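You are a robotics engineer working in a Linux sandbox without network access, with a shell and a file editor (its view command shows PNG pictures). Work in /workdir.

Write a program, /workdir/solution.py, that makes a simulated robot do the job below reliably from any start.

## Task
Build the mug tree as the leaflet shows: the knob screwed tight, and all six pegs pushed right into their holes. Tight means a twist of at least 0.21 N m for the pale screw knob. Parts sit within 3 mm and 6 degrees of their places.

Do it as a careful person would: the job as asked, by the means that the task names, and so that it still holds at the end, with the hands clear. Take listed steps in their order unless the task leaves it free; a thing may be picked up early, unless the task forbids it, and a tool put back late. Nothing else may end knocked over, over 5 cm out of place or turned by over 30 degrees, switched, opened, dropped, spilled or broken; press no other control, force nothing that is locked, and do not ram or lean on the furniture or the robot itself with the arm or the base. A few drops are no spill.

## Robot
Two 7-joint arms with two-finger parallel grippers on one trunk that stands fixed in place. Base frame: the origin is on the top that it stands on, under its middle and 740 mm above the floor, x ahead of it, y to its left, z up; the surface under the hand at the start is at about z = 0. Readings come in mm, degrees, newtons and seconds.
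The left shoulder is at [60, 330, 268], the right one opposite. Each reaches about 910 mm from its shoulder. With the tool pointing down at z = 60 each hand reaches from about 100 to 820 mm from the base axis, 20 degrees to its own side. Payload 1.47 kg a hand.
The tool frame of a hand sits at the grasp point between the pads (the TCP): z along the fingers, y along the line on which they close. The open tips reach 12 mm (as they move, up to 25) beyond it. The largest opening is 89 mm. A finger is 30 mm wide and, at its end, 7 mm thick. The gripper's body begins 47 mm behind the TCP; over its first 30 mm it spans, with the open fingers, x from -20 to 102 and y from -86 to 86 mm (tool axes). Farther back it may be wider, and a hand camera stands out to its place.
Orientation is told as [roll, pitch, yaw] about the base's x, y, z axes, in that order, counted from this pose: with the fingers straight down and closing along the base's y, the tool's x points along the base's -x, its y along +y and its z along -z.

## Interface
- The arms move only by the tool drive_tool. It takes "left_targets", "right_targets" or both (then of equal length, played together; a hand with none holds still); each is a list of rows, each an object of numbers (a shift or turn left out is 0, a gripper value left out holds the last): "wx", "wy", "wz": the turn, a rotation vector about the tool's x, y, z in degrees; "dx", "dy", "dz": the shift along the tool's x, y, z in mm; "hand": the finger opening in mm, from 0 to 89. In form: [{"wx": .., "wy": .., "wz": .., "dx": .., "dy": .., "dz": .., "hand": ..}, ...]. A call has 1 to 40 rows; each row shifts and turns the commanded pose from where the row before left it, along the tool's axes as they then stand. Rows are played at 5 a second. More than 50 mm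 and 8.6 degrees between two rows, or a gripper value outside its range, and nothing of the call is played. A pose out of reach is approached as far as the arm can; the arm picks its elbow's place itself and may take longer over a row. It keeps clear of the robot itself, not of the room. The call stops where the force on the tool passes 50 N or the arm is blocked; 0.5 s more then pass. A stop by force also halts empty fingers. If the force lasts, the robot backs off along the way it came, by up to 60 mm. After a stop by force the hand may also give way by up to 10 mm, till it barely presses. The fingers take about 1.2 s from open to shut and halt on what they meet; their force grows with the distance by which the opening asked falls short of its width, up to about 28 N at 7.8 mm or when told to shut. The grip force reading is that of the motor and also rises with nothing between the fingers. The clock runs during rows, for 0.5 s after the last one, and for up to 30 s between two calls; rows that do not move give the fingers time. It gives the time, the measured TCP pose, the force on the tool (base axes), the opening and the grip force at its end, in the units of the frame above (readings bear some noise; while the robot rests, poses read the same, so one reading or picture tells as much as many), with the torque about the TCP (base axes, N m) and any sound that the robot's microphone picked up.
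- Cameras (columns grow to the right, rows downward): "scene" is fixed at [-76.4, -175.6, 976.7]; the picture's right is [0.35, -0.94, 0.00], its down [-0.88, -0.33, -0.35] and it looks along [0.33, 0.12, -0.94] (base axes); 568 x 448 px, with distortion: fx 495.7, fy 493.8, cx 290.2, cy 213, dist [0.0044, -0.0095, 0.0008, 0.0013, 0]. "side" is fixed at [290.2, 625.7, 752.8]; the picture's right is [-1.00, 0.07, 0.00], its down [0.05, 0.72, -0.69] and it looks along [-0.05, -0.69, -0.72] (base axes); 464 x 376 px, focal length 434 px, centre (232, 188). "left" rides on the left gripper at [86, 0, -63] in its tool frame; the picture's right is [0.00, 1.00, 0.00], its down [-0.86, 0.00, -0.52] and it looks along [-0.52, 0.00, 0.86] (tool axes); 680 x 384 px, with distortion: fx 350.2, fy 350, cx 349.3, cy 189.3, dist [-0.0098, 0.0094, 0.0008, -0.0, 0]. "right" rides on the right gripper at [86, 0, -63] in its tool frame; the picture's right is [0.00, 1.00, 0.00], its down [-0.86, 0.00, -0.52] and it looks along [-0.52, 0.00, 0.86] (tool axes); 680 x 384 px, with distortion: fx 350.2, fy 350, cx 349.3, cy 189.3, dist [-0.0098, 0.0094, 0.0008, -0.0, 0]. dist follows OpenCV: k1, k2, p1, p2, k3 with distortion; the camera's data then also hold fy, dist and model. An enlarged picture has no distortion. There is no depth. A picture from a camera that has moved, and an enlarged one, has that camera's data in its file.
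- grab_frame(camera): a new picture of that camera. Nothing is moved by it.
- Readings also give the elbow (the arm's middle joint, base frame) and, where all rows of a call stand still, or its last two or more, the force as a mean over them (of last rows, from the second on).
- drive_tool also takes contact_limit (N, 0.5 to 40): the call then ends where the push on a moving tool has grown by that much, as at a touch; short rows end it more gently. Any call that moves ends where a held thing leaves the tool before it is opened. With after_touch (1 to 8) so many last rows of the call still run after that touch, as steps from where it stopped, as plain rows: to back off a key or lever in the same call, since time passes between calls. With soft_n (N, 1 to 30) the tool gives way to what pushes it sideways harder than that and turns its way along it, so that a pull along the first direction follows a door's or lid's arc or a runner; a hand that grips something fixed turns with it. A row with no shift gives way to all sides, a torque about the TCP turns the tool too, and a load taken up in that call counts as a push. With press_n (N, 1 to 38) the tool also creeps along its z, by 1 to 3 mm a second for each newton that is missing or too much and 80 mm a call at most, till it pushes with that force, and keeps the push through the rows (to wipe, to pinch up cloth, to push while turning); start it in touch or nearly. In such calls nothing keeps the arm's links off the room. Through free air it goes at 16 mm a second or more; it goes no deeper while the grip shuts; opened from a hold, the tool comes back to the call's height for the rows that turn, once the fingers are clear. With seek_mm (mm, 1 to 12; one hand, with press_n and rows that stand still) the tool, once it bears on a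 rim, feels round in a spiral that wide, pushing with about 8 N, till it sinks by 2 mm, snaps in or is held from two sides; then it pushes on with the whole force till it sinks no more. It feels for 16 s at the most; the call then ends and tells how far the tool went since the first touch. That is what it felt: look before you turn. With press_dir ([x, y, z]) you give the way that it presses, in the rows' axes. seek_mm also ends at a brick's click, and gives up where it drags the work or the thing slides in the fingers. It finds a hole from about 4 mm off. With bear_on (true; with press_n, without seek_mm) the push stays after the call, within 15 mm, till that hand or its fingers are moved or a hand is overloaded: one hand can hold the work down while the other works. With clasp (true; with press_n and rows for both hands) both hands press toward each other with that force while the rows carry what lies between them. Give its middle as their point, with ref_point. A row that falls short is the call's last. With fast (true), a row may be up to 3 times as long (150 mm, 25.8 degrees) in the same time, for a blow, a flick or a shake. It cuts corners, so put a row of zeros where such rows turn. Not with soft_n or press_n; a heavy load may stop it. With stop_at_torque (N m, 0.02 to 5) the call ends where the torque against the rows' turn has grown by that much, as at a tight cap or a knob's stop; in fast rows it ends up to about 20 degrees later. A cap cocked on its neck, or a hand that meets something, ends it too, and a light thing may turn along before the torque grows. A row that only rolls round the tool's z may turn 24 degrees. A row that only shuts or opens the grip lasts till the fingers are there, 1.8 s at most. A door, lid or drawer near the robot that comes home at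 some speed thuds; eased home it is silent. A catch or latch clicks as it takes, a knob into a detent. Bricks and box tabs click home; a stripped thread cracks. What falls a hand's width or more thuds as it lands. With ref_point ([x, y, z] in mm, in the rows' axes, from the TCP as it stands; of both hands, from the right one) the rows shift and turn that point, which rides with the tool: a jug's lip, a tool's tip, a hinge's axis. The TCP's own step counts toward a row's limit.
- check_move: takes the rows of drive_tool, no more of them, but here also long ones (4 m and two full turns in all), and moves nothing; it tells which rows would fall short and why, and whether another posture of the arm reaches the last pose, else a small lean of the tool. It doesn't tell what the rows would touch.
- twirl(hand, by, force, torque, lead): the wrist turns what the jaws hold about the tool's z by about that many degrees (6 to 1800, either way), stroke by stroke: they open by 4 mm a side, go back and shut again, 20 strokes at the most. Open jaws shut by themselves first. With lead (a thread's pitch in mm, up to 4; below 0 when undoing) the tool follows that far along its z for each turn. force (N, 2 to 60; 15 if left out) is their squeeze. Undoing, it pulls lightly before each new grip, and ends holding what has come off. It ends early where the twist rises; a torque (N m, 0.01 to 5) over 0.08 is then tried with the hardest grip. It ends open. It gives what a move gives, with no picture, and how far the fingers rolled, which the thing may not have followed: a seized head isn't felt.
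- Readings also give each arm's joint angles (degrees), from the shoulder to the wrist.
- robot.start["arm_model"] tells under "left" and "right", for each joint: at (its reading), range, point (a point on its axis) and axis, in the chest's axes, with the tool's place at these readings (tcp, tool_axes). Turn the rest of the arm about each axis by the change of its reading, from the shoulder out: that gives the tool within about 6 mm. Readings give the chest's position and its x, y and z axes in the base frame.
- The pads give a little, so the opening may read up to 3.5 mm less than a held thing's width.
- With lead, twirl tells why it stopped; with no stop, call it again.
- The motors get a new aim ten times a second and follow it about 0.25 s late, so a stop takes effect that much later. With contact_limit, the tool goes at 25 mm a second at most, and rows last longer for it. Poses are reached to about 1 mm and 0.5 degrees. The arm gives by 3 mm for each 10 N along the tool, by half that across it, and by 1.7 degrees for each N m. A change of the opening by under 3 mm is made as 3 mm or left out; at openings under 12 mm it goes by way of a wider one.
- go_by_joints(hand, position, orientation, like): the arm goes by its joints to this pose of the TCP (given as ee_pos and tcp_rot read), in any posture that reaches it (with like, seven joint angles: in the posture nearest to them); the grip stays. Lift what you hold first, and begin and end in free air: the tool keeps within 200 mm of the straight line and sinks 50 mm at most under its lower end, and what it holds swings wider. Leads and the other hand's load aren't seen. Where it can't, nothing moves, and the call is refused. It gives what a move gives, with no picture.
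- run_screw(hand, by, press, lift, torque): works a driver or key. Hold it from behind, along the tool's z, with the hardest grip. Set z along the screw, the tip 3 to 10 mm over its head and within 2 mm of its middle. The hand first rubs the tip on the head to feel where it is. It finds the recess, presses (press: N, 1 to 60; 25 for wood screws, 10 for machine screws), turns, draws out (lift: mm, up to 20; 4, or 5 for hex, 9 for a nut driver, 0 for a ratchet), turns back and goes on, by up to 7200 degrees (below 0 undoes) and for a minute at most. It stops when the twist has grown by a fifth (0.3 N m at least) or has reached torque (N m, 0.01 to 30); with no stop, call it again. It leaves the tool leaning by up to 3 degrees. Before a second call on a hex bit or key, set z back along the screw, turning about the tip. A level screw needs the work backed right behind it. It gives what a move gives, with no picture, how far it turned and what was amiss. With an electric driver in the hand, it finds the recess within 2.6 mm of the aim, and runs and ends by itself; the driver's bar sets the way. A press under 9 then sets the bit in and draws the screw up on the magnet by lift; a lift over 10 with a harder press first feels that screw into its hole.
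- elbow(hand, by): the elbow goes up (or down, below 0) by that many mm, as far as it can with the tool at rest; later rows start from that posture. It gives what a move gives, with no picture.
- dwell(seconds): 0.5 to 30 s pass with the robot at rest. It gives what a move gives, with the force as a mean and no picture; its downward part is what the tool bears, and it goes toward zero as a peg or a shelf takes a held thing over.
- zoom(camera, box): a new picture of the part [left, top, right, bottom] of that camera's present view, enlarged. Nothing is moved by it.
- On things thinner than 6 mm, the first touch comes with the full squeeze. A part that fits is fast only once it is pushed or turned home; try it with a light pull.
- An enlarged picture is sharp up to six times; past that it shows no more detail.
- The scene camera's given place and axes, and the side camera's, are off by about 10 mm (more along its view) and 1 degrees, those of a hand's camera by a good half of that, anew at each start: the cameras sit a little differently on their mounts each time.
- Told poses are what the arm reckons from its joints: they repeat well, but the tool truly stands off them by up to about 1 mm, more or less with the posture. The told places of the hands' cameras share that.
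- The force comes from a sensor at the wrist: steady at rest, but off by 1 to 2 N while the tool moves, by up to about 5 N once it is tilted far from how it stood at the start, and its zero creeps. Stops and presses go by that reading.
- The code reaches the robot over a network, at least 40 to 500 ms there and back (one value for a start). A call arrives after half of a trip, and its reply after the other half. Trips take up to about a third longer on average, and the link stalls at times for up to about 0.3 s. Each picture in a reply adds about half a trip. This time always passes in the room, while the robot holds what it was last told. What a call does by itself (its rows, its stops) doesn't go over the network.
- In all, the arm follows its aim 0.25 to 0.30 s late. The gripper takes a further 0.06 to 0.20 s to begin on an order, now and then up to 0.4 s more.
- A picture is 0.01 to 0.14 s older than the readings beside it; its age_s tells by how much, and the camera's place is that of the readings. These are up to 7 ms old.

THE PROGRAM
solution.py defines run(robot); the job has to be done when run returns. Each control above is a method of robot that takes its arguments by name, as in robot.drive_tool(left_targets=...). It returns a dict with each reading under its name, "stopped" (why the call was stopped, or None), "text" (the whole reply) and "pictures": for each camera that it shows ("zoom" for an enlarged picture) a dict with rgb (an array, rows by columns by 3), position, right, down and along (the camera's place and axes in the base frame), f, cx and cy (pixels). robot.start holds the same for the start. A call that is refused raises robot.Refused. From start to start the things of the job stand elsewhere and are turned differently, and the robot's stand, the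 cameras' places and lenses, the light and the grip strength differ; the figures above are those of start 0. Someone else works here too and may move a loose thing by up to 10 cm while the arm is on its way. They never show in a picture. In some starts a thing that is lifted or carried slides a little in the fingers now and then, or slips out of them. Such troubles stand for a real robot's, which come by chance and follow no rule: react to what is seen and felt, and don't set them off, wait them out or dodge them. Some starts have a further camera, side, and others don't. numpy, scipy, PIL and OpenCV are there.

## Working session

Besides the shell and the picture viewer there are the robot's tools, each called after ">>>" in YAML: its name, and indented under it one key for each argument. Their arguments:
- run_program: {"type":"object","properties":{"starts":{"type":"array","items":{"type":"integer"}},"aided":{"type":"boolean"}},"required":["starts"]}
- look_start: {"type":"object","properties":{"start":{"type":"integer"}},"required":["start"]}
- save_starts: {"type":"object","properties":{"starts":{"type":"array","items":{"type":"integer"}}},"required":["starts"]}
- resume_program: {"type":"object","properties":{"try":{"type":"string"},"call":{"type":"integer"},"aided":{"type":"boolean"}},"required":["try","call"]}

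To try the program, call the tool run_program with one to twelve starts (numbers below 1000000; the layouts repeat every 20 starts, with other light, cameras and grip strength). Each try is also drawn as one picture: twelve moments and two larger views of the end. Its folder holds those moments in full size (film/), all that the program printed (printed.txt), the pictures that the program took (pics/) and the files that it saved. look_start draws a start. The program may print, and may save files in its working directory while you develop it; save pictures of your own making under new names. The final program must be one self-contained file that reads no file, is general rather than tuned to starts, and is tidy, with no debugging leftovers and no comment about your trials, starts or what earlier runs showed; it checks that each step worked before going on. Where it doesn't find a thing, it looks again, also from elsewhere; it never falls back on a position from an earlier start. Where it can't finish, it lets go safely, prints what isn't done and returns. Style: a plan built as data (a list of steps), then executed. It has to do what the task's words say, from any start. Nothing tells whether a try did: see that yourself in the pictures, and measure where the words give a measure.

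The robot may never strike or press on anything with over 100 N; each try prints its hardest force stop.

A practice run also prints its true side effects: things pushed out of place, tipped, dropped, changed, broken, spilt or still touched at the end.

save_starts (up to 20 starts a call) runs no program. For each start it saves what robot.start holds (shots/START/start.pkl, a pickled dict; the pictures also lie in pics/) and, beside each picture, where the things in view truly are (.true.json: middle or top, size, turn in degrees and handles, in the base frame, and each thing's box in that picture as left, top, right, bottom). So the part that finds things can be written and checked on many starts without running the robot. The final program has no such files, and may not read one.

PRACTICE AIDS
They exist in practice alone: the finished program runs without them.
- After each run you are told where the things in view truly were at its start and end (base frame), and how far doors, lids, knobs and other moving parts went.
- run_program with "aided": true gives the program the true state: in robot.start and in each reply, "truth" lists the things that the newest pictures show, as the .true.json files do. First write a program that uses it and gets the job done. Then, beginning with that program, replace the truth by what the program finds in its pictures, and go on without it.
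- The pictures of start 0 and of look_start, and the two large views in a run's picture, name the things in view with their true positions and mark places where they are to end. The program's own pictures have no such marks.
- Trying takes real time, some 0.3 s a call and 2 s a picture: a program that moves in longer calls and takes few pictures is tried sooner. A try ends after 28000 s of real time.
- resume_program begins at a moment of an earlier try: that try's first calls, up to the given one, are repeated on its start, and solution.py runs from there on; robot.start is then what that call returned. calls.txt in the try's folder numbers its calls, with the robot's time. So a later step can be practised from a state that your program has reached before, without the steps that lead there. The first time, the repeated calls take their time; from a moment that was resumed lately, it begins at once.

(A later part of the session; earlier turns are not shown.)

```bash
cd /workdir && cat src/00_head.py src/10_arm.py
```

```text
"""Builds the mug tree: hub, spacer, hub, collar and knob on the rod, then six pegs.

Lengths are in mm, angles in degrees, poses are 4 x 4 matrices in the base frame.
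"""
import contextlib
import copy
import itertools
from dataclasses import dataclass, field
from functools import cached_property

import cv2
import numpy as np
from scipy.spatial.transform import Rotation


class Trouble(Exception):
    """A step did not go as planned."""


class Lost(Trouble):
    """Something is not where it was thought to be."""


class Misjudged(Trouble):
    """Seen from near, a thing is turned otherwise than was planned for."""


class NoWay(Trouble):
    """An arm cannot get to where it is needed."""


# ---------------------------------------------------------------- geometry

UP = np.array([0.0, 0.0, 1.0])
FINGERS_DOWN = np.diag([-1.0, 1.0, -1.0])


def norm(v):
    return np.linalg.norm(v, axis=-1)


def unit(v):
    v = np.asarray(v, float)
    return v / (norm(v)[..., None] + 1e-12)


def wrap(angle, period=360.0):
    return (angle + period / 2) % period - period / 2


def bearing(v):
    return np.degrees(np.arctan2(v[..., 1], v[..., 0]))


def heading(angle, rise=0.0):
    """The unit vector with this bearing and this rise over the horizontal."""
    a, r = np.radians(angle), np.radians(rise)
    return np.stack([np.cos(a) * np.cos(r), np.sin(a) * np.cos(r), np.sin(r) + 0 * a], -1)


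def angle_between(a, b):
    return np.degrees(np.arccos(np.clip(np.sum(unit(a) * unit(b), -1), -1, 1)))


def rotation(vector):
    """Matrices of rotation vectors."""
    vector = np.asarray(vector, float)
    matrices = Rotation.from_rotvec(vector.reshape(-1, 3), degrees=True).as_matrix()
    return matrices.reshape(vector.shape[:-1] + (3, 3))


def rotation_vector(R):
    return Rotation.from_matrix(R.reshape(-1, 3, 3)).as_rotvec(degrees=True).reshape(R.shape[:-2] + (3,))


def swing(a, b):
    """The least rotation that takes direction a to direction b."""
    return rotation(unit(np.cross(a, b) + 1e-9 * across(a)) * angle_between(a, b))


def across(v):
    """A unit vector at right angles to v, level where that is defined."""
    side = np.cross(UP, unit(v))
    return unit(side) if norm(side) > 1e-3 else np.array([0.0, 1.0, 0.0])


def attitude(yaw, lean=0.0):
    """Fingers down, leaning with the camera's side low (lean > 0), then turned by yaw."""
    return rotation(UP * yaw) @ rotation([0.0, -lean, 0.0]) @ FINGERS_DOWN


def pose(position, R=np.eye(3)):
    T = np.eye(4)
    T[:3, :3], T[:3, 3] = R, position
    return T


def pose_with(point, at, R):
    """The pose of orientation R that has the tool's `point` at `at`."""
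    return pose(np.asarray(at, float) - R @ np.asarray(point, float), R)


def apply(T, points):
    return np.asarray(points, float) @ T[:3, :3].T + T[:3, 3]


def shifted(T, shift):
    return pose(T[:3, 3] + shift, T[:3, :3])


def backed(T, distance):
    return shifted(T, -distance * T[:3, 2])


def turned(R, centre):
    """The motion that rotates by R about a point."""
    return pose(centre - R @ centre, R)


def upright(position, yaw=0.0):
    return pose(position, rotation(UP * yaw))


def inverse(T):
    return np.linalg.inv(T)


# ---------------------------------------------------------------- arms

ROW_SHIFT, ROW_TURN, ROWS_A_CALL = 45.0, 8.0, 40
WIDE_OPEN, EMPTY = 89.0, 4.0
CAMERA_PLACE = np.array([86.0, 0.0, -63.0])
CAMERA_AXES = rotation([0.0, -31.218, 0.0]) @ rotation(UP * 90)


def fingertip_reach(opening):
    """How far the fingertips stand beyond the TCP; they swing on links of 55 mm."""
    return np.sqrt(55.0 ** 2 - (opening / 2 - 8.93) ** 2) - 31.5


def hand_balls(opening):
    """Balls (x, y, z, radius in the tool frame) that cover a hand."""
    half, tip = opening / 2, fingertip_reach(opening)
    balls = [(86, 0, -63, 24), (52, 0, -78, 14), (0, 0, -68, 21), (0, 0, -140, 44), (0, 0, -185, 48), (0, 0, -245, 58)]
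    for s in (-1, 1):
        balls += [(x, s * (half + 3.5), tip - 4, 4.5) for x in (-11, 0, 11)]
        balls += [(x, s * (half + 6), tip - 21, 8) for x in (-7, 7)]
        balls += [(0, s * (half + 12), tip - 40, 15), (0, s * (half + 25), tip - 60, 17),
                  (0, s * 32, -68, 21), (0, s * 18, -103, 37)]
    return np.array(balls, float)


def line(start, goal, count):
    """Poses along the straight way from start to goal, without the start."""
    s = np.arange(1, count + 1)[:, None] / count
    path = np.tile(np.eye(4), (count, 1, 1))
    path[:, :3, 3] = start[:3, 3] + s * (goal[:3, 3] - start[:3, 3])
    path[:, :3, :3] = rotation(s * rotation_vector(goal[:3, :3] @ start[:3, :3].T)) @ start[:3, :3]
    return path


def lengths(start, path):
    """The shift and the turn of each step of a path."""
    before = np.concatenate([start[None], path[:-1]])
    turn = rotation_vector(path[:, :3, :3] @ before[:, :3, :3].transpose(0, 2, 1))
    return norm(path[:, :3, 3] - before[:, :3, 3]), norm(turn)


def resample(start, path, step=ROW_SHIFT, turn=ROW_TURN):
    """The same way in steps of at most this size, with a gentle start and end."""
    shifts, turns = lengths(start, path)
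    run = np.r_[0, np.cumsum(np.maximum(shifts / step, turns / turn) + 1e-9)]
    ease = min(0.3, run[-1] / 2) if run[-1] * np.max(step) > 30 else 0.0
    marks = np.linspace(ease, run[-1] - ease, int(np.ceil(run[-1] - 2 * ease)) + 1)
    marks = np.r_[marks, run[-1]] if ease else marks[1:]
    poses = np.concatenate([start[None], path])
    index = np.clip(np.searchsorted(run, marks) - 1, 0, len(path) - 1)
    s = ((marks - run[index]) / (run[index + 1] - run[index]))[:, None]
    a, b = poses[index], poses[index + 1]
    out = a.copy()
    out[:, :3, 3] += s * (b[:, :3, 3] - a[:, :3, 3])
    out[:, :3, :3] = rotation(s * rotation_vector(b[:, :3, :3] @ a[:, :3, :3].transpose(0, 2, 1))) @ a[:, :3, :3]
    return out


def rows_for(start, path, opening=None):
    """A path as rows of drive_tool."""
    rows = []
    for before, after in zip([start, *path], path):
        step = inverse(before) @ after
        values = np.r_[step[:3, 3], rotation_vector(step[:3, :3])]
        rows.append({key: round(float(v), 4) for key, v in zip(("dx", "dy", "dz", "wx", "wy", "wz"), values)})
        if opening is not None:
            rows[-1]["hand"] = float(opening)
    return rows


class Linkage:
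    """The joints of one arm. Works on many postures at once."""

    def __init__(self, start, side):
        model = start["arm_model"][side]
        chest = pose(start["chest position"], np.array(start["chest axes"]).T)
        self.zero = np.array(model["at"])
        self.low, self.high = np.array(model["range"]).T
        self.points = apply(chest, model["point"])
        self.axes = unit(np.array(model["axis"]) @ chest[:3, :3].T)
        self.tool = chest @ pose(model["tcp"], np.array(model["tool_axes"]).T)
        self.shoulder = self.points[1]
        self.skew = np.cross(np.eye(3), self.axes[:, None])

    def forward(self, joints):
        """The tool's poses, and a point on each joint's axis and its direction."""
        angle = np.radians(joints - self.zero)[..., None, None]
        turns = np.eye(3) + np.sin(angle) * self.skew + (1 - np.cos(angle)) * (self.skew @ self.skew)
        R, t = np.tile(np.eye(3), (len(joints), 1, 1)), np.zeros((len(joints), 3))
        points, axes = np.empty((2, len(joints), 7, 3))
        for i in range(7):
            points[:, i], axes[:, i] = R @ self.points[i] + t, R @ self.axes[i]
            R = R @ turns[:, i]
            t = points[:, i] - R @ self.points[i]
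        T = np.tile(np.eye(4), (len(joints), 1, 1))
        T[:, :3, :3], T[:, :3, 3] = R @ self.tool[:3, :3], R @ self.tool[:3, 3] + t
        return T, points, axes

    def follow(self, joints, paths):
        """The postures along paths, by least joint motion as the robot does it, and how far each falls short."""
        joints = np.broadcast_to(joints, (len(paths), 7)).astype(float)
        postures, short = [], []
        for goal in paths.transpose(1, 0, 2, 3):
            for _ in range(3):
                T, points, axes = self.forward(joints)
                turn = np.radians(rotation_vector(goal[:, :3, :3] @ T[:, :3, :3].transpose(0, 2, 1)))
                error = np.c_[(goal[:, :3, 3] - T[:, :3, 3]) / 300, turn]
                J = np.concatenate([np.cross(axes, T[:, None, :3, 3] - points) / 300, axes], -1)
                step = J @ np.linalg.solve(J.transpose(0, 2, 1) @ J + 1e-4 * np.eye(6), error[..., None])
                joints = np.clip(joints + np.clip(np.degrees(step[..., 0]), -25, 25), self.low, self.high)
            postures.append(joints)
            short.append(300 * norm(error))
        return np.stack(postures, 1), np.stack(short, 1)

    def balls(self, joints):
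        """Balls that cover the wrist, the forearm and (the last four) the upper arm."""
        _, points, axes = self.forward(joints)
        wrist, elbow = points[:, 5], points[:, 3]
        back = axes[:, 4] * np.sign(np.sum(axes[:, 4] * (elbow - wrist), -1))[:, None]
        centres = [wrist + back * d for d in (0, 70, 140, 210, 280)]
        centres += [self.shoulder + (elbow - self.shoulder) * s for s in (1.0, 0.66, 0.33, 0.0)]
        radii = np.broadcast_to([64, 60, 56, 54, 58, 72, 62, 66, 72], (len(joints), 9))
        return np.concatenate([np.stack(centres, 1), radii[..., None]], -1)


class Arm:
    """One arm: its readings, the pose it was last told to take, and its moves.

    `load` is the thing in its fingers, in the tool frame. `duty` tells what keeps it where it is, if anything.
    """

    def __init__(self, rig, side):
        self.rig, self.side = rig, side
        self.linkage = Linkage(rig.robot.start, side)
        self.aim = self.pose
        self.load = self.duty = None

    def reading(self, name):
        return np.array(self.rig.readings[f"{self.side}_{name}"], float)

    @property
    def pose(self):
        R = Rotation.from_euler("xyz", self.reading("tcp_rot"), degrees=True).as_matrix()
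        return pose(self.reading("ee_pos"), R @ FINGERS_DOWN)

    @property
    def joints(self):
        return self.reading("joint angles")

    @property
    def opening(self):
        return float(self.reading("opening"))

    @property
    def force(self):
        return self.reading("contact_force")

    @property
    def twist(self):
        return -float(self.reading("ft_torque") @ self.pose[:3, 2])

    @property
    def carried(self):
        """The load in the base frame."""
        return self.load.moved(self.pose)

    def balls(self):
        """Balls that cover the arm, the hand and its load as they stand."""
        hand = np.concatenate([hand_balls(self.opening)] + ([self.load.balls()] if self.load else []))
        return np.r_[np.c_[apply(self.pose, hand[:, :3]), hand[:, 3]], self.linkage.balls(self.joints[None])[0]]

    def drive(self, rows, **options):
        """Plays rows, and makes sure that the load is still there. Returns the robot's reply."""
        opening = self.opening
        reply = self.rig.call("drive_tool", **{f"{self.side}_targets": rows}, **options)
        if self.load and self.opening < max(opening - 3, EMPTY):
            self.rig.call("dwell", seconds=1.0)
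            if self.opening < EMPTY:
                name, self.load, self.aim = self.load.shape.name, None, self.pose
                raise Lost(f"the {name} slipped out of the fingers")
        return reply

    def follow(self, path, opening=None, pushing=False, **options):
        """Drives along poses. Returns why the robot stopped short, or None.

        A tool that is `pushing` is meant to stand off its aim.
        """
        for first in range(0, len(path), ROWS_A_CALL):
            part = path[first:first + ROWS_A_CALL]
            reply = self.drive(rows_for(self.aim, part, opening), **options)
            on_course = pushing or self.is_at(part[-1])
            self.aim = part[-1] if on_course and not reply["stopped"] else self.pose
            if reply["stopped"]:
                return reply["stopped"]
        return None

    def is_at(self, T, within=4.0):
        shift, turn = lengths(self.pose, T[None])
        return shift[0] < within and turn[0] < within / 2

    def move(self, goal, step=ROW_SHIFT, **options):
        return self.follow(resample(self.aim, goal[None], step), **options)

    def steer(self, goal, step=ROW_SHIFT, **options):
        """Moves by as much as the measured pose is off the goal, which makes up for friction in the joints."""
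        return self.move(goal @ inverse(self.pose) @ self.aim, step, **options)

    def roll(self, angle, opening, step=23.5, lead=0.0, **options):
        """Sets the fingers, then turns about the tool's z, going along it by `lead` for each full turn."""
        parts = np.linspace(0, angle, int(np.ceil(abs(angle) / step)) + 1)
        return self.follow(np.array([self.aim @ upright(UP * lead * a / 360, a) for a in parts]), opening, **options)

    def roll_room(self, way):
        """How far the tool can still roll that way (+1 or -1) before the wrist nears its end."""
        path = np.array([self.aim @ upright(0, way * angle) for angle in range(0, 361, 10)])
        wrist = np.abs(self.linkage.follow(self.joints, path[None])[0][0, :, 6])
        beyond = (wrist[1:] > self.linkage.high[6] - 12) & (np.diff(wrist) >= 0)
        return 10.0 * np.argmax(np.r_[beyond, True])

    def rest(self, rows=3):
        """Stands still, which gives the force as a mean."""
        self.follow(np.array([self.aim] * rows), pushing=True)
        return self.force

    def set_fingers(self, opening):
        self.follow(self.aim[None], opening, pushing=True)
        return self.opening

    def release(self, opening):
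        self.load = self.duty = None
        self.set_fingers(opening)

    def bear_down(self, force):
        """Presses straight down, and goes on doing so while the other hand works."""
        self.drive([{"dz": 0.0}] * 2, press_n=force, press_dir=(-self.pose[2, :3]).tolist(), bear_on=True)
        self.aim = self.pose

    @property
    def crooked(self):
        """Whether the elbow has wandered far to one side, as it does over many moves."""
        return abs(self.joints[2]) > 50

    def straighten(self):
        """Brings a crooked arm back to a plain posture at the same pose. Needs free air round it."""
        if self.crooked and not self.load:
            plain = np.array([0, -35, 0, 120, 0, 90, self.joints[6]])
            start = self.linkage.forward(plain[None])[0][0]
            like = self.linkage.follow(plain, line(start, self.aim, 12)[None])[0][0, -1]
            with contextlib.suppress(Trouble):
                self.rig.call("go_by_joints", hand=self.side, position=self.reading("ee_pos").tolist(),
                              orientation=self.reading("tcp_rot").tolist(), like=like.tolist())
            self.aim = self.pose

    def can_follow(self, path):
        """Asks the robot itself, which knows its own body best."""
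        rows = rows_for(self.aim, resample(self.aim, path, 100, 20)[:ROWS_A_CALL])
        try:
            return "would fall short" not in self.rig.robot.check_move(**{f"{self.side}_targets": rows})["text"]
        except self.rig.robot.Refused:
            return True


class Rig:
    """The robot with its newest readings."""

    def __init__(self, robot):
        self.robot = robot
        self.readings = dict(robot.start)
        self.arms = [Arm(self, side) for side in ("left", "right")]

    def call(self, control, **arguments):
        try:
            reply = getattr(self.robot, control)(**arguments)
        except self.robot.Refused as refusal:
            raise Trouble(f"{control} was refused: {refusal}") from refusal
        self.readings.update(reply)
        return reply

    def other(self, arm):
        return self.arms[arm is self.arms[0]]
```

```bash
cd /workdir && cat src/20_vision.py
```

```text
# ---------------------------------------------------------------- shapes

def perpendicular(points, tangents, outward, eye):
    """Normals of the planes through the eye and these pieces of edge, pointing outward."""
    normals = unit(np.cross(tangents, points - eye))
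    return normals * np.where(np.sum(normals * outward, -1) < 0, -1, 1)[:, None]


@dataclass
class Edges:
    """Points on edges, with the normals of the planes in which the eye sees them."""
    points: np.ndarray
    normals: np.ndarray

    def __add__(self, other):
        return Edges(np.r_[self.points, other.points], np.r_[self.normals, other.normals])

    def __getitem__(self, which):
        return Edges(self.points[which], self.normals[which])

    def moved(self, T):
        return Edges(apply(T, self.points), self.normals @ T[:3, :3].T)


class Turned:
    """A part turned on a lathe. Its frame is at the middle of its underside, z along its axis."""

    def __init__(self, name, colour, profile, bore=0.0, holes=False):
        self.name, self.colour, self.bore, self.holes = name, colour, bore, holes
        self.profile = np.array(profile, float)
        self.radius, self.height = self.profile.max(0)
        self.middle = UP * self.height / 2

    def rings(self, count=24):
        around = heading(np.linspace(0, 360, count, endpoint=False))
        return self.profile[:, None, :1] * around + self.profile[:, None, 1:] * UP

    def outline(self, eye):
        """Where the line of sight grazes the part, seen from a point in its frame."""
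        closed = np.r_[[[0, self.profile[0, 1]]], self.profile, [[0, self.profile[-1, 1]]]]
        steps = np.diff(closed, axis=0)
        faces = unit(steps[:, ::-1] * [1, -1])
        distance, towards = max(norm(eye[:2]), 1e-6), bearing(eye)
        level = np.sum(faces * (closed[:-1] - [0, eye[2]]), 1)
        spacing = max(1.5, self.radius / 14)
        points, tangents, outward = [], [], []
        for start, step, (out, up), offset in zip(closed, steps, faces, level):
            if abs(offset) < abs(out) * distance:
                count = int(norm(step) / spacing + 0.7)
                r, z = (start + (np.arange(count)[:, None] + 0.5) / max(count, 1) * step).T
                for side in (-1, 1):
                    way = heading(towards + side * np.degrees(np.arccos(offset / (out * distance))))
                    points.append(r[:, None] * way + z[:, None] * UP)
                    tangents.append(np.tile(step[0] * way + step[1] * UP, (count, 1)))
                    outward.append(np.tile(out * way + up * UP, (count, 1)))
        for k, (r, z) in enumerate(self.profile):
            if steps[k, 0] * steps[k + 1, 1] > steps[k, 1] * steps[k + 1, 0]:
                angles = np.linspace(0, 360, int(2 * np.pi * r / spacing) + 1, endpoint=False)
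                facing = faces[k:k + 2, :1] * distance * np.cos(np.radians(angles - towards)) - level[k:k + 2, None]
                ways = heading(angles[facing[0] * facing[1] < 0])
                out, up = faces[k] + faces[k + 1]
                points.append(r * ways + z * UP)
                tangents.append(np.cross(UP, ways))
                outward.append(out * ways + up * UP)
        points, tangents, outward = map(np.concatenate, (points, tangents, outward))
        return Edges(points, perpendicular(points, tangents, outward, eye))

    def marks(self, eye, bore=True, holes=True):
        """The rims of the bore and of the peg holes that face the eye."""
        around = heading(np.arange(0, 360, 15.0))
        rims = []
        if bore and self.bore and abs(unit(eye - self.middle)[2]) > 0.5:
            rims.append(self.bore * around + UP * self.height * (eye[2] > 0))
        for angle in HOLE_BEARINGS if holes and self.holes else ():
            mouth, axis = hole(angle)
            if unit(eye - mouth) @ heading(angle) > 0.25:
                rims.append(hole_rim(angle, around))
        edges = Edges(np.empty((0, 3)), np.empty((0, 3)))
        for rim in rims:
            edges += Edges(rim, perpendicular(rim, np.roll(rim, 1, 0) - np.roll(rim, -1, 0), rim - rim.mean(0), eye))
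        return edges

    def balls(self):
        """Balls that cover the part."""
        radius = min(self.radius, self.height / 2)
        heights = np.linspace(0.8 * radius, self.height - 0.8 * radius, int(self.height / radius / 1.5) + 1)
        return np.array([(0, 0, z, self.radius + 1) for z in heights])

    def tiers(self):
        """Cylinders (radius, bottom, top) that cover the part: one for its wide end, one for what is slender."""
        r, z = self.profile.T
        last = min(np.flatnonzero(r > self.radius / 2)[-1] + 1, len(r) - 1)
        return [(self.radius, z[0], z[last])] + [(r[last:].max(), z[last], self.height)] * int(z[last] < self.height - 5)


def hole(angle):
    """The mouth of a hub's peg hole and its axis, pointing out."""
    return heading(angle) * HUB.radius + UP * HOLE_HEIGHT, heading(angle, HOLE_RISE)


def hole_rim(angle, around):
    """Points where the hole meets the hub's wall, or nearer to or farther from its axis as `around` is scaled."""
    side, up = around[:, :1] * HOLE_RADIUS, around[:, 1:2] * HOLE_RADIUS
    out = np.sqrt(HUB.radius ** 2 - side ** 2)
    rise = np.radians(HOLE_RISE)
    z = HOLE_HEIGHT + up / np.cos(rise) + (out - HUB.radius) * np.tan(rise)
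    return out * heading(angle) + side * heading(angle + 90) + z * UP


HOLE_BEARINGS, HOLE_HEIGHT, HOLE_RISE, HOLE_RADIUS = (0.0, 120.0, 240.0), 30.5, 40.0, 5.1
HUB = Turned("hub", "pale", [(21.7, 0), (28.2, 2.8), (28.9, 4.9), (29, 40.7), (27.8, 44.4), (24.3, 49), (20.9, 50)],
             4.6, True)
SPACER = Turned("spacer", "red", [(17, 0), (18, 2), (18, 5), (14, 9), (17.5, 20), (17.5, 32), (14, 43), (18, 47),
                                  (18, 50), (17, 52)], 4.6)
COLLAR = Turned("collar", "red", [(13.5, 0), (18.3, 7), (18.3, 13), (13.5, 20)], 4.6)
KNOB = Turned("knob", "pale", [(11.7, 0), (13.1, 1.5), (13, 4.8), (8.5, 11), (12.1, 15), (15.7, 21), (15.7, 30),
                               (14.8, 33), (7.4, 42.4), (2.5, 47.2), (0.5, 48)])
PEG = Turned("peg", "dark", [(5, 0), (5, 27.7), (7.3, 29.7), (7.4, 32.7), (6, 35.6), (7.1, 49), (6.4, 63), (5.4, 79.5),
                             (8.6, 85), (8.5, 90.5), (0.4, 95)])
DISC = Turned("foot", "red", [(80, 0), (80, 11), (72, 18)])
FOOT = Turned("foot", "red", [(80, 0), (80, 11), (72, 18), (58, 21), (32, 24), (22, 30), (14.5, 40), (23.5, 58),
                              (21.5, 73), (14, 85), (20.5, 94), (20, 98)])
ROD = Turned("rod", "steel", [(4, 98), (4, 279.8), (2.8, 281)])
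MALLET_HEAD = Turned("mallet", "brown", [(33, 0), (37, 12), (35, 70), (28, 88)])
MALLET = Turned("mallet", "brown", [(45, 0), (45, 100), (22, 110), (22, 245)])


# ---------------------------------------------------------------- pictures

TONES = np.float32([[1, -1, 0], [0, 1, -1], [1 / 3, 1 / 3, 1 / 3]]).T
TONE_WEIGHTS = np.float32([3.0, 3.0, 1.0])


def soft_step(value, width):
    return 0.5 + 0.5 * np.tanh(value / width / 2)


def finger_blocks(opening):
    """The corners of boxes that cover the fingers and their links, in the tool frame."""
    half, tip = opening / 2, fingertip_reach(opening)
    boxes = [((-15, 15), (half, half + 7.3), (tip - 46, tip)), ((-8, 8), (half, half + 14.5), (tip - 60, tip - 17)),
             ((-20, 20), (half + 4, half + 40), (tip - 62, tip - 38))]
    return [np.array(list(itertools.product(*box))) * [1, side, 1] for box in boxes for side in (-1, 1)]


def told_frame(picture):
    u, _, v = np.linalg.svd(np.c_[picture["right"], picture["down"], picture["along"]])
    return pose(picture["position"], u @ v)


class View:
    """A picture without its distortion, as tones: log red/green, log green/blue and log brightness."""

    def __init__(self, picture, frame, table=0.0, tool=None, opening=None, in_way=np.empty((0, 4))):
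        self.frame, self.table, self.tool, self.opening, self.in_way = frame, table, tool, opening, in_way
        self.focal = np.array([picture["f"], picture.get("fy", picture["f"])])
        self.centre = np.array([picture["cx"], picture["cy"]])
        rgb = np.ascontiguousarray(picture["rgb"])
        if "dist" in picture:
            lens = np.r_[np.c_[np.diag(self.focal), self.centre], [[0, 0, 1]]]
            rgb = cv2.undistort(rgb, lens, np.array(picture["dist"]))
        self.light = cv2.GaussianBlur(rgb.astype(np.float32), (0, 0), 0.7) + 6
        self.tones = np.log(self.light) @ TONES
        self.size = np.array(rgb.shape[1::-1])

    @property
    def eye(self):
        return self.frame[:3, 3]

    def in_tool_frame(self):
        view = copy.copy(self)
        view.frame, view.tool = inverse(self.tool) @ self.frame, np.eye(4)
        view.in_way = np.c_[apply(inverse(self.tool), self.in_way[:, :3]), self.in_way[:, 3]]
        return view

    def depth(self, points):
        return (points - self.eye) @ self.frame[:3, 2]

    def project(self, points):
        local = (np.asarray(points) - self.eye) @ self.frame[:3, :3]
        return local[..., :2] / np.maximum(local[..., 2:], 1.0) * self.focal + self.centre

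    def on_plane(self, pixels, z=0.0):
        rays = np.concatenate([(pixels - self.centre) / self.focal, np.ones(pixels.shape[:-1] + (1,))], -1)
        rays = rays @ self.frame[:3, :3].T
        return self.eye + rays * (z - self.eye[2]) / np.minimum(rays[..., 2:], -1e-6)

    def sample(self, image, pixels):
        """An image's values at any array of pixels; zero outside it."""
        flat = np.clip(pixels.reshape(-1, 2), -9, 9000).astype(np.float32)
        grid = np.resize(flat, (len(flat) // 256 + 1, 256, 2))
        values = cv2.remap(image, grid, None, cv2.INTER_LINEAR)
        return values.reshape((-1,) + image.shape[2:])[:len(flat)].reshape(pixels.shape[:-1] + image.shape[2:])

    def shows(self, points):
        return (self.sample(self.clear, self.project(points)) > 0.9) & (self.depth(points) > 20)

    def paint(self, mask, points, value=1.0):
        """Marks what the convex hull of these points covers."""
        if (self.depth(points) > 3).all():
            corners = cv2.convexHull(np.clip(self.project(points), -9000, 9000).astype(np.float32))
            cv2.fillConvexPoly(mask, np.round(corners * 8).astype(np.int32), value, shift=3)

    def silhouette(self, shape, frame):
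        mask = np.zeros(self.size[::-1], np.float32)
        rings = apply(frame, shape.rings())
        for lower, upper in zip(rings, rings[1:]):
            self.paint(mask, np.r_[lower, upper])
        return mask

    @cached_property
    def clear(self):
        """Where the picture shows the room and not the hand's own fingers or the balls that are in its way."""
        hidden = np.ones(self.size[::-1], np.float32)
        hidden[3:-3, 3:-3] = 0
        for block in finger_blocks(self.opening) if self.tool is not None else ():
            self.paint(hidden, apply(self.tool, block))
        for ball in self.in_way[self.depth(self.in_way[:, :3]) > self.in_way[:, 3]]:
            centre, size = self.project(ball[:3]), 1.1 * ball[3] * self.focal[0] / self.depth(ball[:3])
            cv2.circle(hidden, np.clip(centre, -9000, 9000).astype(int).tolist(), int(size), 1.0, -1)
        return 1 - cv2.dilate(hidden, np.ones((int(self.focal[0] / 120) * 2 + 1,) * 2))

    @cached_property
    def colours(self):
        """How much each pixel looks like each material."""
        red, yellow, bright = np.moveaxis(self.tones - np.float32(self.table), -1, 0)
        small = cv2.resize(np.clip(bright * 60 + 128, 0, 255).astype(np.uint8), None, fx=0.25, fy=0.25)
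        around = (cv2.resize(cv2.medianBlur(small, 31), self.size).astype(np.float32) - 128) / 60
        reddish = soft_step(red - 0.07 - 0.35 * np.maximum(yellow, 0.1), 0.02)
        return {"red": reddish,
                "pale": soft_step(yellow + 0.05 * np.clip(bright, -1, 1) - 0.115, 0.02) * (1 - reddish),
                "dark": soft_step(np.maximum(around, -0.4) - bright - 0.27, 0.05) * soft_step(red + 0.06, 0.02),
                "brown": soft_step(yellow - 0.11, 0.02) * soft_step(0.25 - red, 0.03) * soft_step(-bright, 0.08),
                "paper": soft_step(-red - yellow - 0.12, 0.025) * soft_step(bright, 0.08)}

    def normals(self, edges):
        return unit((edges.normals @ self.frame[:3, :3])[:, :2] / self.focal)

    def contrast(self, edges, offsets):
        """How sharply the tones change at these distances (mm) outward of each edge point."""
        scale = self.focal[0] / self.depth(edges.points)[:, None, None]
        normals = self.normals(edges)[:, None]
        pixels = self.project(edges.points)[:, None] + normals * offsets[:, None] * scale
        step = np.maximum(1.0, 0.6 * (offsets[1] - offsets[0]) * scale) * normals
        along = np.clip(0.5 * scale, 0.7, 3.0) * normals[..., ::-1] * [1, -1]
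        outer, inner = (sum(self.sample(self.light, pixels + k * along + side) for k in (-1, 0, 1)) for side in (step, -step))
        level = cv2.blur(outer + inner, (15, 1)) / 2 + 1e-3
        inside = ((pixels > 3) & (pixels < self.size - 4)).all(-1)
        return norm((outer - inner) / level @ TONES * TONE_WEIGHTS) * inside

    def find_edges(self, edges, reach):
        """The pixel of the sharpest edge within reach (mm) of each point, and how clear it is (0 to 1)."""
        scale = self.focal[0] / self.depth(edges.points)
        reach = max(reach, 2.0 / np.median(scale))
        offsets = np.linspace(-reach, reach, 25)
        contrast = self.contrast(edges, offsets)
        peaks = (contrast[:, 1:-1] >= contrast[:, :-2]) & (contrast[:, 1:-1] >= contrast[:, 2:])
        best = 1 + np.argmax(contrast[:, 1:-1] * peaks * (1 - 0.6 * (offsets[1:-1] / reach) ** 2), 1)
        rows = np.arange(len(best))
        before, peak, after = (contrast[rows, best + k] for k in (-1, 0, 1))
        fraction = np.clip((after - before) / (2 * (2 * peak - before - after) + 1e-6), -0.5, 0.5)
        distance = (offsets[best] + fraction * (offsets[1] - offsets[0])) * scale
        pixels = self.project(edges.points) + self.normals(edges) * distance[:, None]
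        return pixels, np.clip((peak - 0.04) / 0.14, 0, 1) * peaks[rows, best - 1]


# ---------------------------------------------------------------- measuring things

@dataclass(eq=False)
class Thing:
    """A part and its frame."""
    shape: Turned
    frame: np.ndarray

    @property
    def place(self):
        return self.frame[:3, 3]

    @property
    def axis(self):
        return self.frame[:3, 2]

    @property
    def upright(self):
        return abs(self.axis[2]) > 0.9

    @property
    def middle(self):
        return apply(self.frame, self.shape.middle)

    @property
    def yaw(self):
        return bearing(self.frame[:3, 0])

    def moved(self, T):
        return Thing(self.shape, T @ self.frame)

    def balls(self):
        balls = self.shape.balls()
        return np.c_[apply(self.frame, balls[:, :3]), balls[:, 3]]

    def cylinders(self):
        return [(*self.place[:2], radius, *sorted(self.place[2] + self.axis[2] * np.array(ends)))
                for radius, *ends in self.shape.tiers()]


def visible_edges(view, things, hiding=(), bore=True, holes=True):
    """The edges of these things that no finger and no other thing hides."""
    everything = [*things, *hiding]
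    masks = [view.silhouette(thing.shape, thing.frame) for thing in everything]
    found = Edges(np.empty((0, 3)), np.empty((0, 3)))
    for thing, own in zip(things, masks):
        eye = apply(inverse(thing.frame), view.eye)
        outline = thing.shape.outline(eye).moved(thing.frame)
        margin = np.maximum(1.5, 0.4 * view.focal[0] / np.maximum(view.depth(outline.points), 10))[:, None]
        edges = outline[view.sample(own, view.project(outline.points) + margin * view.normals(outline)) < 0.5]
        edges += thing.shape.marks(eye, bore, holes).moved(thing.frame)
        pixels = view.project(edges.points)
        shown = (view.sample(view.clear, pixels) > 0.9) & (view.depth(edges.points) > 20)
        for other, mask in zip(everything, masks):
            if other is not thing:
                covered = view.sample(cv2.dilate(mask, np.ones((5, 5))), pixels) > 0.1
                shown &= ~(covered & in_front(other, edges.points, view.eye))
        found += edges[shown]
    return found


def in_front(thing, points, eye):
    """Whether the thing, where it covers these points in a picture, is the nearer."""
    start, ends = apply(inverse(thing.frame), eye), apply(inverse(thing.frame), points)
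    samples = ends[:, None] + unit(start - ends)[:, None] * np.arange(0.0, 320.0, 3.0)[:, None]
    r, z = thing.shape.profile.T
    inside = norm(samples[..., :2]) < np.interp(samples[..., 2], z, r, left=-9, right=-9) + 1.5
    return inside.any(1)


@dataclass
class Fit:
    """A motion that brings things to where pictures show them, and the share of their edges that then agree."""
    motion: np.ndarray
    agreement: float
    count: int


def fit(views, things, spread, about=None, hiding=(), reach=4.0, **marks):
    """Moves things as one body till their edges meet those in the pictures.

    `spread` tells how far they may be off: shifts along and turns round the axes of the frame `about`.
    """
    def edges_after(motion):
        moved = [thing.moved(motion) for thing in things]
        pairs = [(view, visible_edges(view, moved, hiding, **marks)) for view in views]
        return [(view, edges) for view, edges in pairs if len(edges.points)]

    about = pose(things[0].middle) if about is None else about
    shift = best_shift(edges_after(np.eye(4)), about[:3, :3], np.array(spread[:3], float), reach)
    return align(edges_after, about, np.array(spread, float), shift, (min(reach, 3.0), 2.0, 1.2, 0.8))


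def align(edges_after, about, spread, shift, windows):
    """Seeks each edge within a narrowing window, and each time solves for the motion that meets them best."""
    state, free = np.r_[shift, 0, 0, 0], np.flatnonzero(spread)

    def motion(values):
        return about @ pose(values[:3], rotation(values[3:])) @ inverse(about)

    agreement, count = 0.0, 0
    for window in windows:
        seen = [(view, apply(inverse(motion(state)), edges.points), view.normals(edges), *view.find_edges(edges, window))
                for view, edges in edges_after(motion(state))]
        if not seen:
            break
        clearness = np.concatenate([item[4] for item in seen])
        pixel = np.concatenate([view.depth(apply(motion(state), points)) / view.focal[0] for view, points, *_ in seen])

        def misses(values):
            return pixel * np.concatenate([np.sum((view.project(apply(motion(values), points)) - pixels) * normals, 1)
                                           for view, points, normals, pixels, _ in seen])

        noise = 0.08 + 0.35 * pixel
        J = np.array([misses(state + 0.01 * np.eye(6)[k]) - misses(state) for k in free]).T / 0.01
        for _ in range(6):
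            miss = misses(state)
            weight = 0.25 * clearness / (1 + (miss / (noise + window / 8)) ** 2) ** 2 / noise ** 2
            state[free] -= np.linalg.solve(J.T @ (weight[:, None] * J) + np.diag(spread[free] ** -2.0),
                                           J.T @ (weight * miss) + state[free] / spread[free] ** 2)
        agreement = float(np.mean((np.abs(misses(state)) < 0.3 + pixel) * np.minimum(2 * clearness, 1)))
        count = len(pixel)
    return Fit(motion(state), agreement, count)


def best_shift(seen, axes, spread, reach):
    """The shift, up to reach, that lays the most edge points on edges."""
    steps = np.linspace(-reach, reach, 2 * int(min(reach / 0.7, 12)) + 1)
    grid = np.array(list(itertools.product(*[steps[np.abs(steps) <= 3 * s + 1e-6] for s in spread])))
    votes = -0.5 * np.sum((grid / np.maximum(spread, 1e-6)) ** 2, 1)
    offsets = np.linspace(-1.8 * reach, 1.8 * reach, 2 * len(steps) + 9)
    for view, edges in seen:
        edges = edges[::len(edges.points) // 120 + 1]
        strength = np.minimum(view.contrast(edges, offsets) / 0.3, 1)
        index = np.round((grid @ axes.T @ edges.normals.T - offsets[0]) / (offsets[1] - offsets[0])).astype(int)
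        votes += strength[np.arange(len(strength)), np.clip(index, 0, len(offsets) - 1)].sum(1)
    return grid[np.argmax(votes)]


def measure_peg(view, peg):
    """A peg in the fingers, all in the tool frame. It may have slid, or swivelled as its end was pushed aside."""
    pivot = apply(peg.frame, UP * 44)
    starts = [(swivel, 1.0) for swivel in (0, -4, 4, -8, 8, -13, 13, -19, 19)] + [(0, 3.5), (-7, 3.5), (7, 3.5)]
    rated = []
    for swivel, slide in starts:
        trial = peg.moved(turned(rotation([0, swivel, 0]), pivot))
        spread = (0.8 * slide, 0.3, 1.5 * slide, 0.2, 2, 0.2)
        found = fit([view], [trial], spread, pose(pivot), reach=4 * slide, holes=False)
        rated.append((found.agreement - 0.003 * abs(swivel) - 0.02 * slide, trial.moved(found.motion)))
    return max(rated, key=lambda pair: pair[0])[1]


def finger_edges(opening, eye):
    """The outline of the fingers in the tool frame."""
    pieces = [((15.3, 6.9, -4), (15.3, 6.9, -14), (0, 1, 0), 8), ((15.3, 3.3, -0.8), (15.3, 5.5, -0.8), (0, 0, 1), 4),
              ((7.4, 13.8, -23), (7.4, 13.8, -33), (0, 1, 0), 8)]
    if opening > 45:
        pieces += [((9, 0, 0.2), (-9, 0, 0.2), (0, -1, 1), 10), ((-14.8, 0, -7), (-14.8, 0, -34), (-1, -1, 0), 16)]
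    corner = np.array([0, opening / 2, fingertip_reach(opening)])
    rows = np.array([(point + corner, np.subtract(end, start), outward) for start, end, outward, count in pieces
                     for point in np.linspace(start, end, count)])
    points, tangents, outward = np.concatenate([rows, rows * [1, -1, 1]]).transpose(1, 0, 2)
    return Edges(points, perpendicular(points, tangents, outward, eye))


def camera_mount(views):
    """A hand camera's true frame in the tool frame, from where it sees the fingers at several openings."""
    views = [view.in_tool_frame() for view in views]
    told = views[0].frame
    sideways = np.arange(-21, 21.1, 1.2)
    shifts = np.array(list(itertools.product(sideways, sideways, np.arange(-35, 35.1, 2.5))))
    votes = 0
    for view in views:
        edges = finger_edges(view.opening, view.eye)[::2]
        pixels, step = view.project(edges.points + (shifts @ CAMERA_AXES.T)[:, None]), 3 * view.normals(edges)
        bright = np.ascontiguousarray(view.tones[..., 2])
        votes += np.clip(view.sample(bright, pixels + step) - view.sample(bright, pixels - step), -0.5, 0.5).sum(1)

    def edges_after(motion):
        return [(view, finger_edges(view.opening, apply(inverse(motion), view.eye)).moved(motion)) for view in views]

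    found = align(edges_after, told, np.array([6, 6, 12, 0.5, 0.5, 0.5]), shifts[np.argmax(votes)], (2, 1.2, 0.8, 0.6))
    return inverse(found.motion) @ told, found.agreement
```

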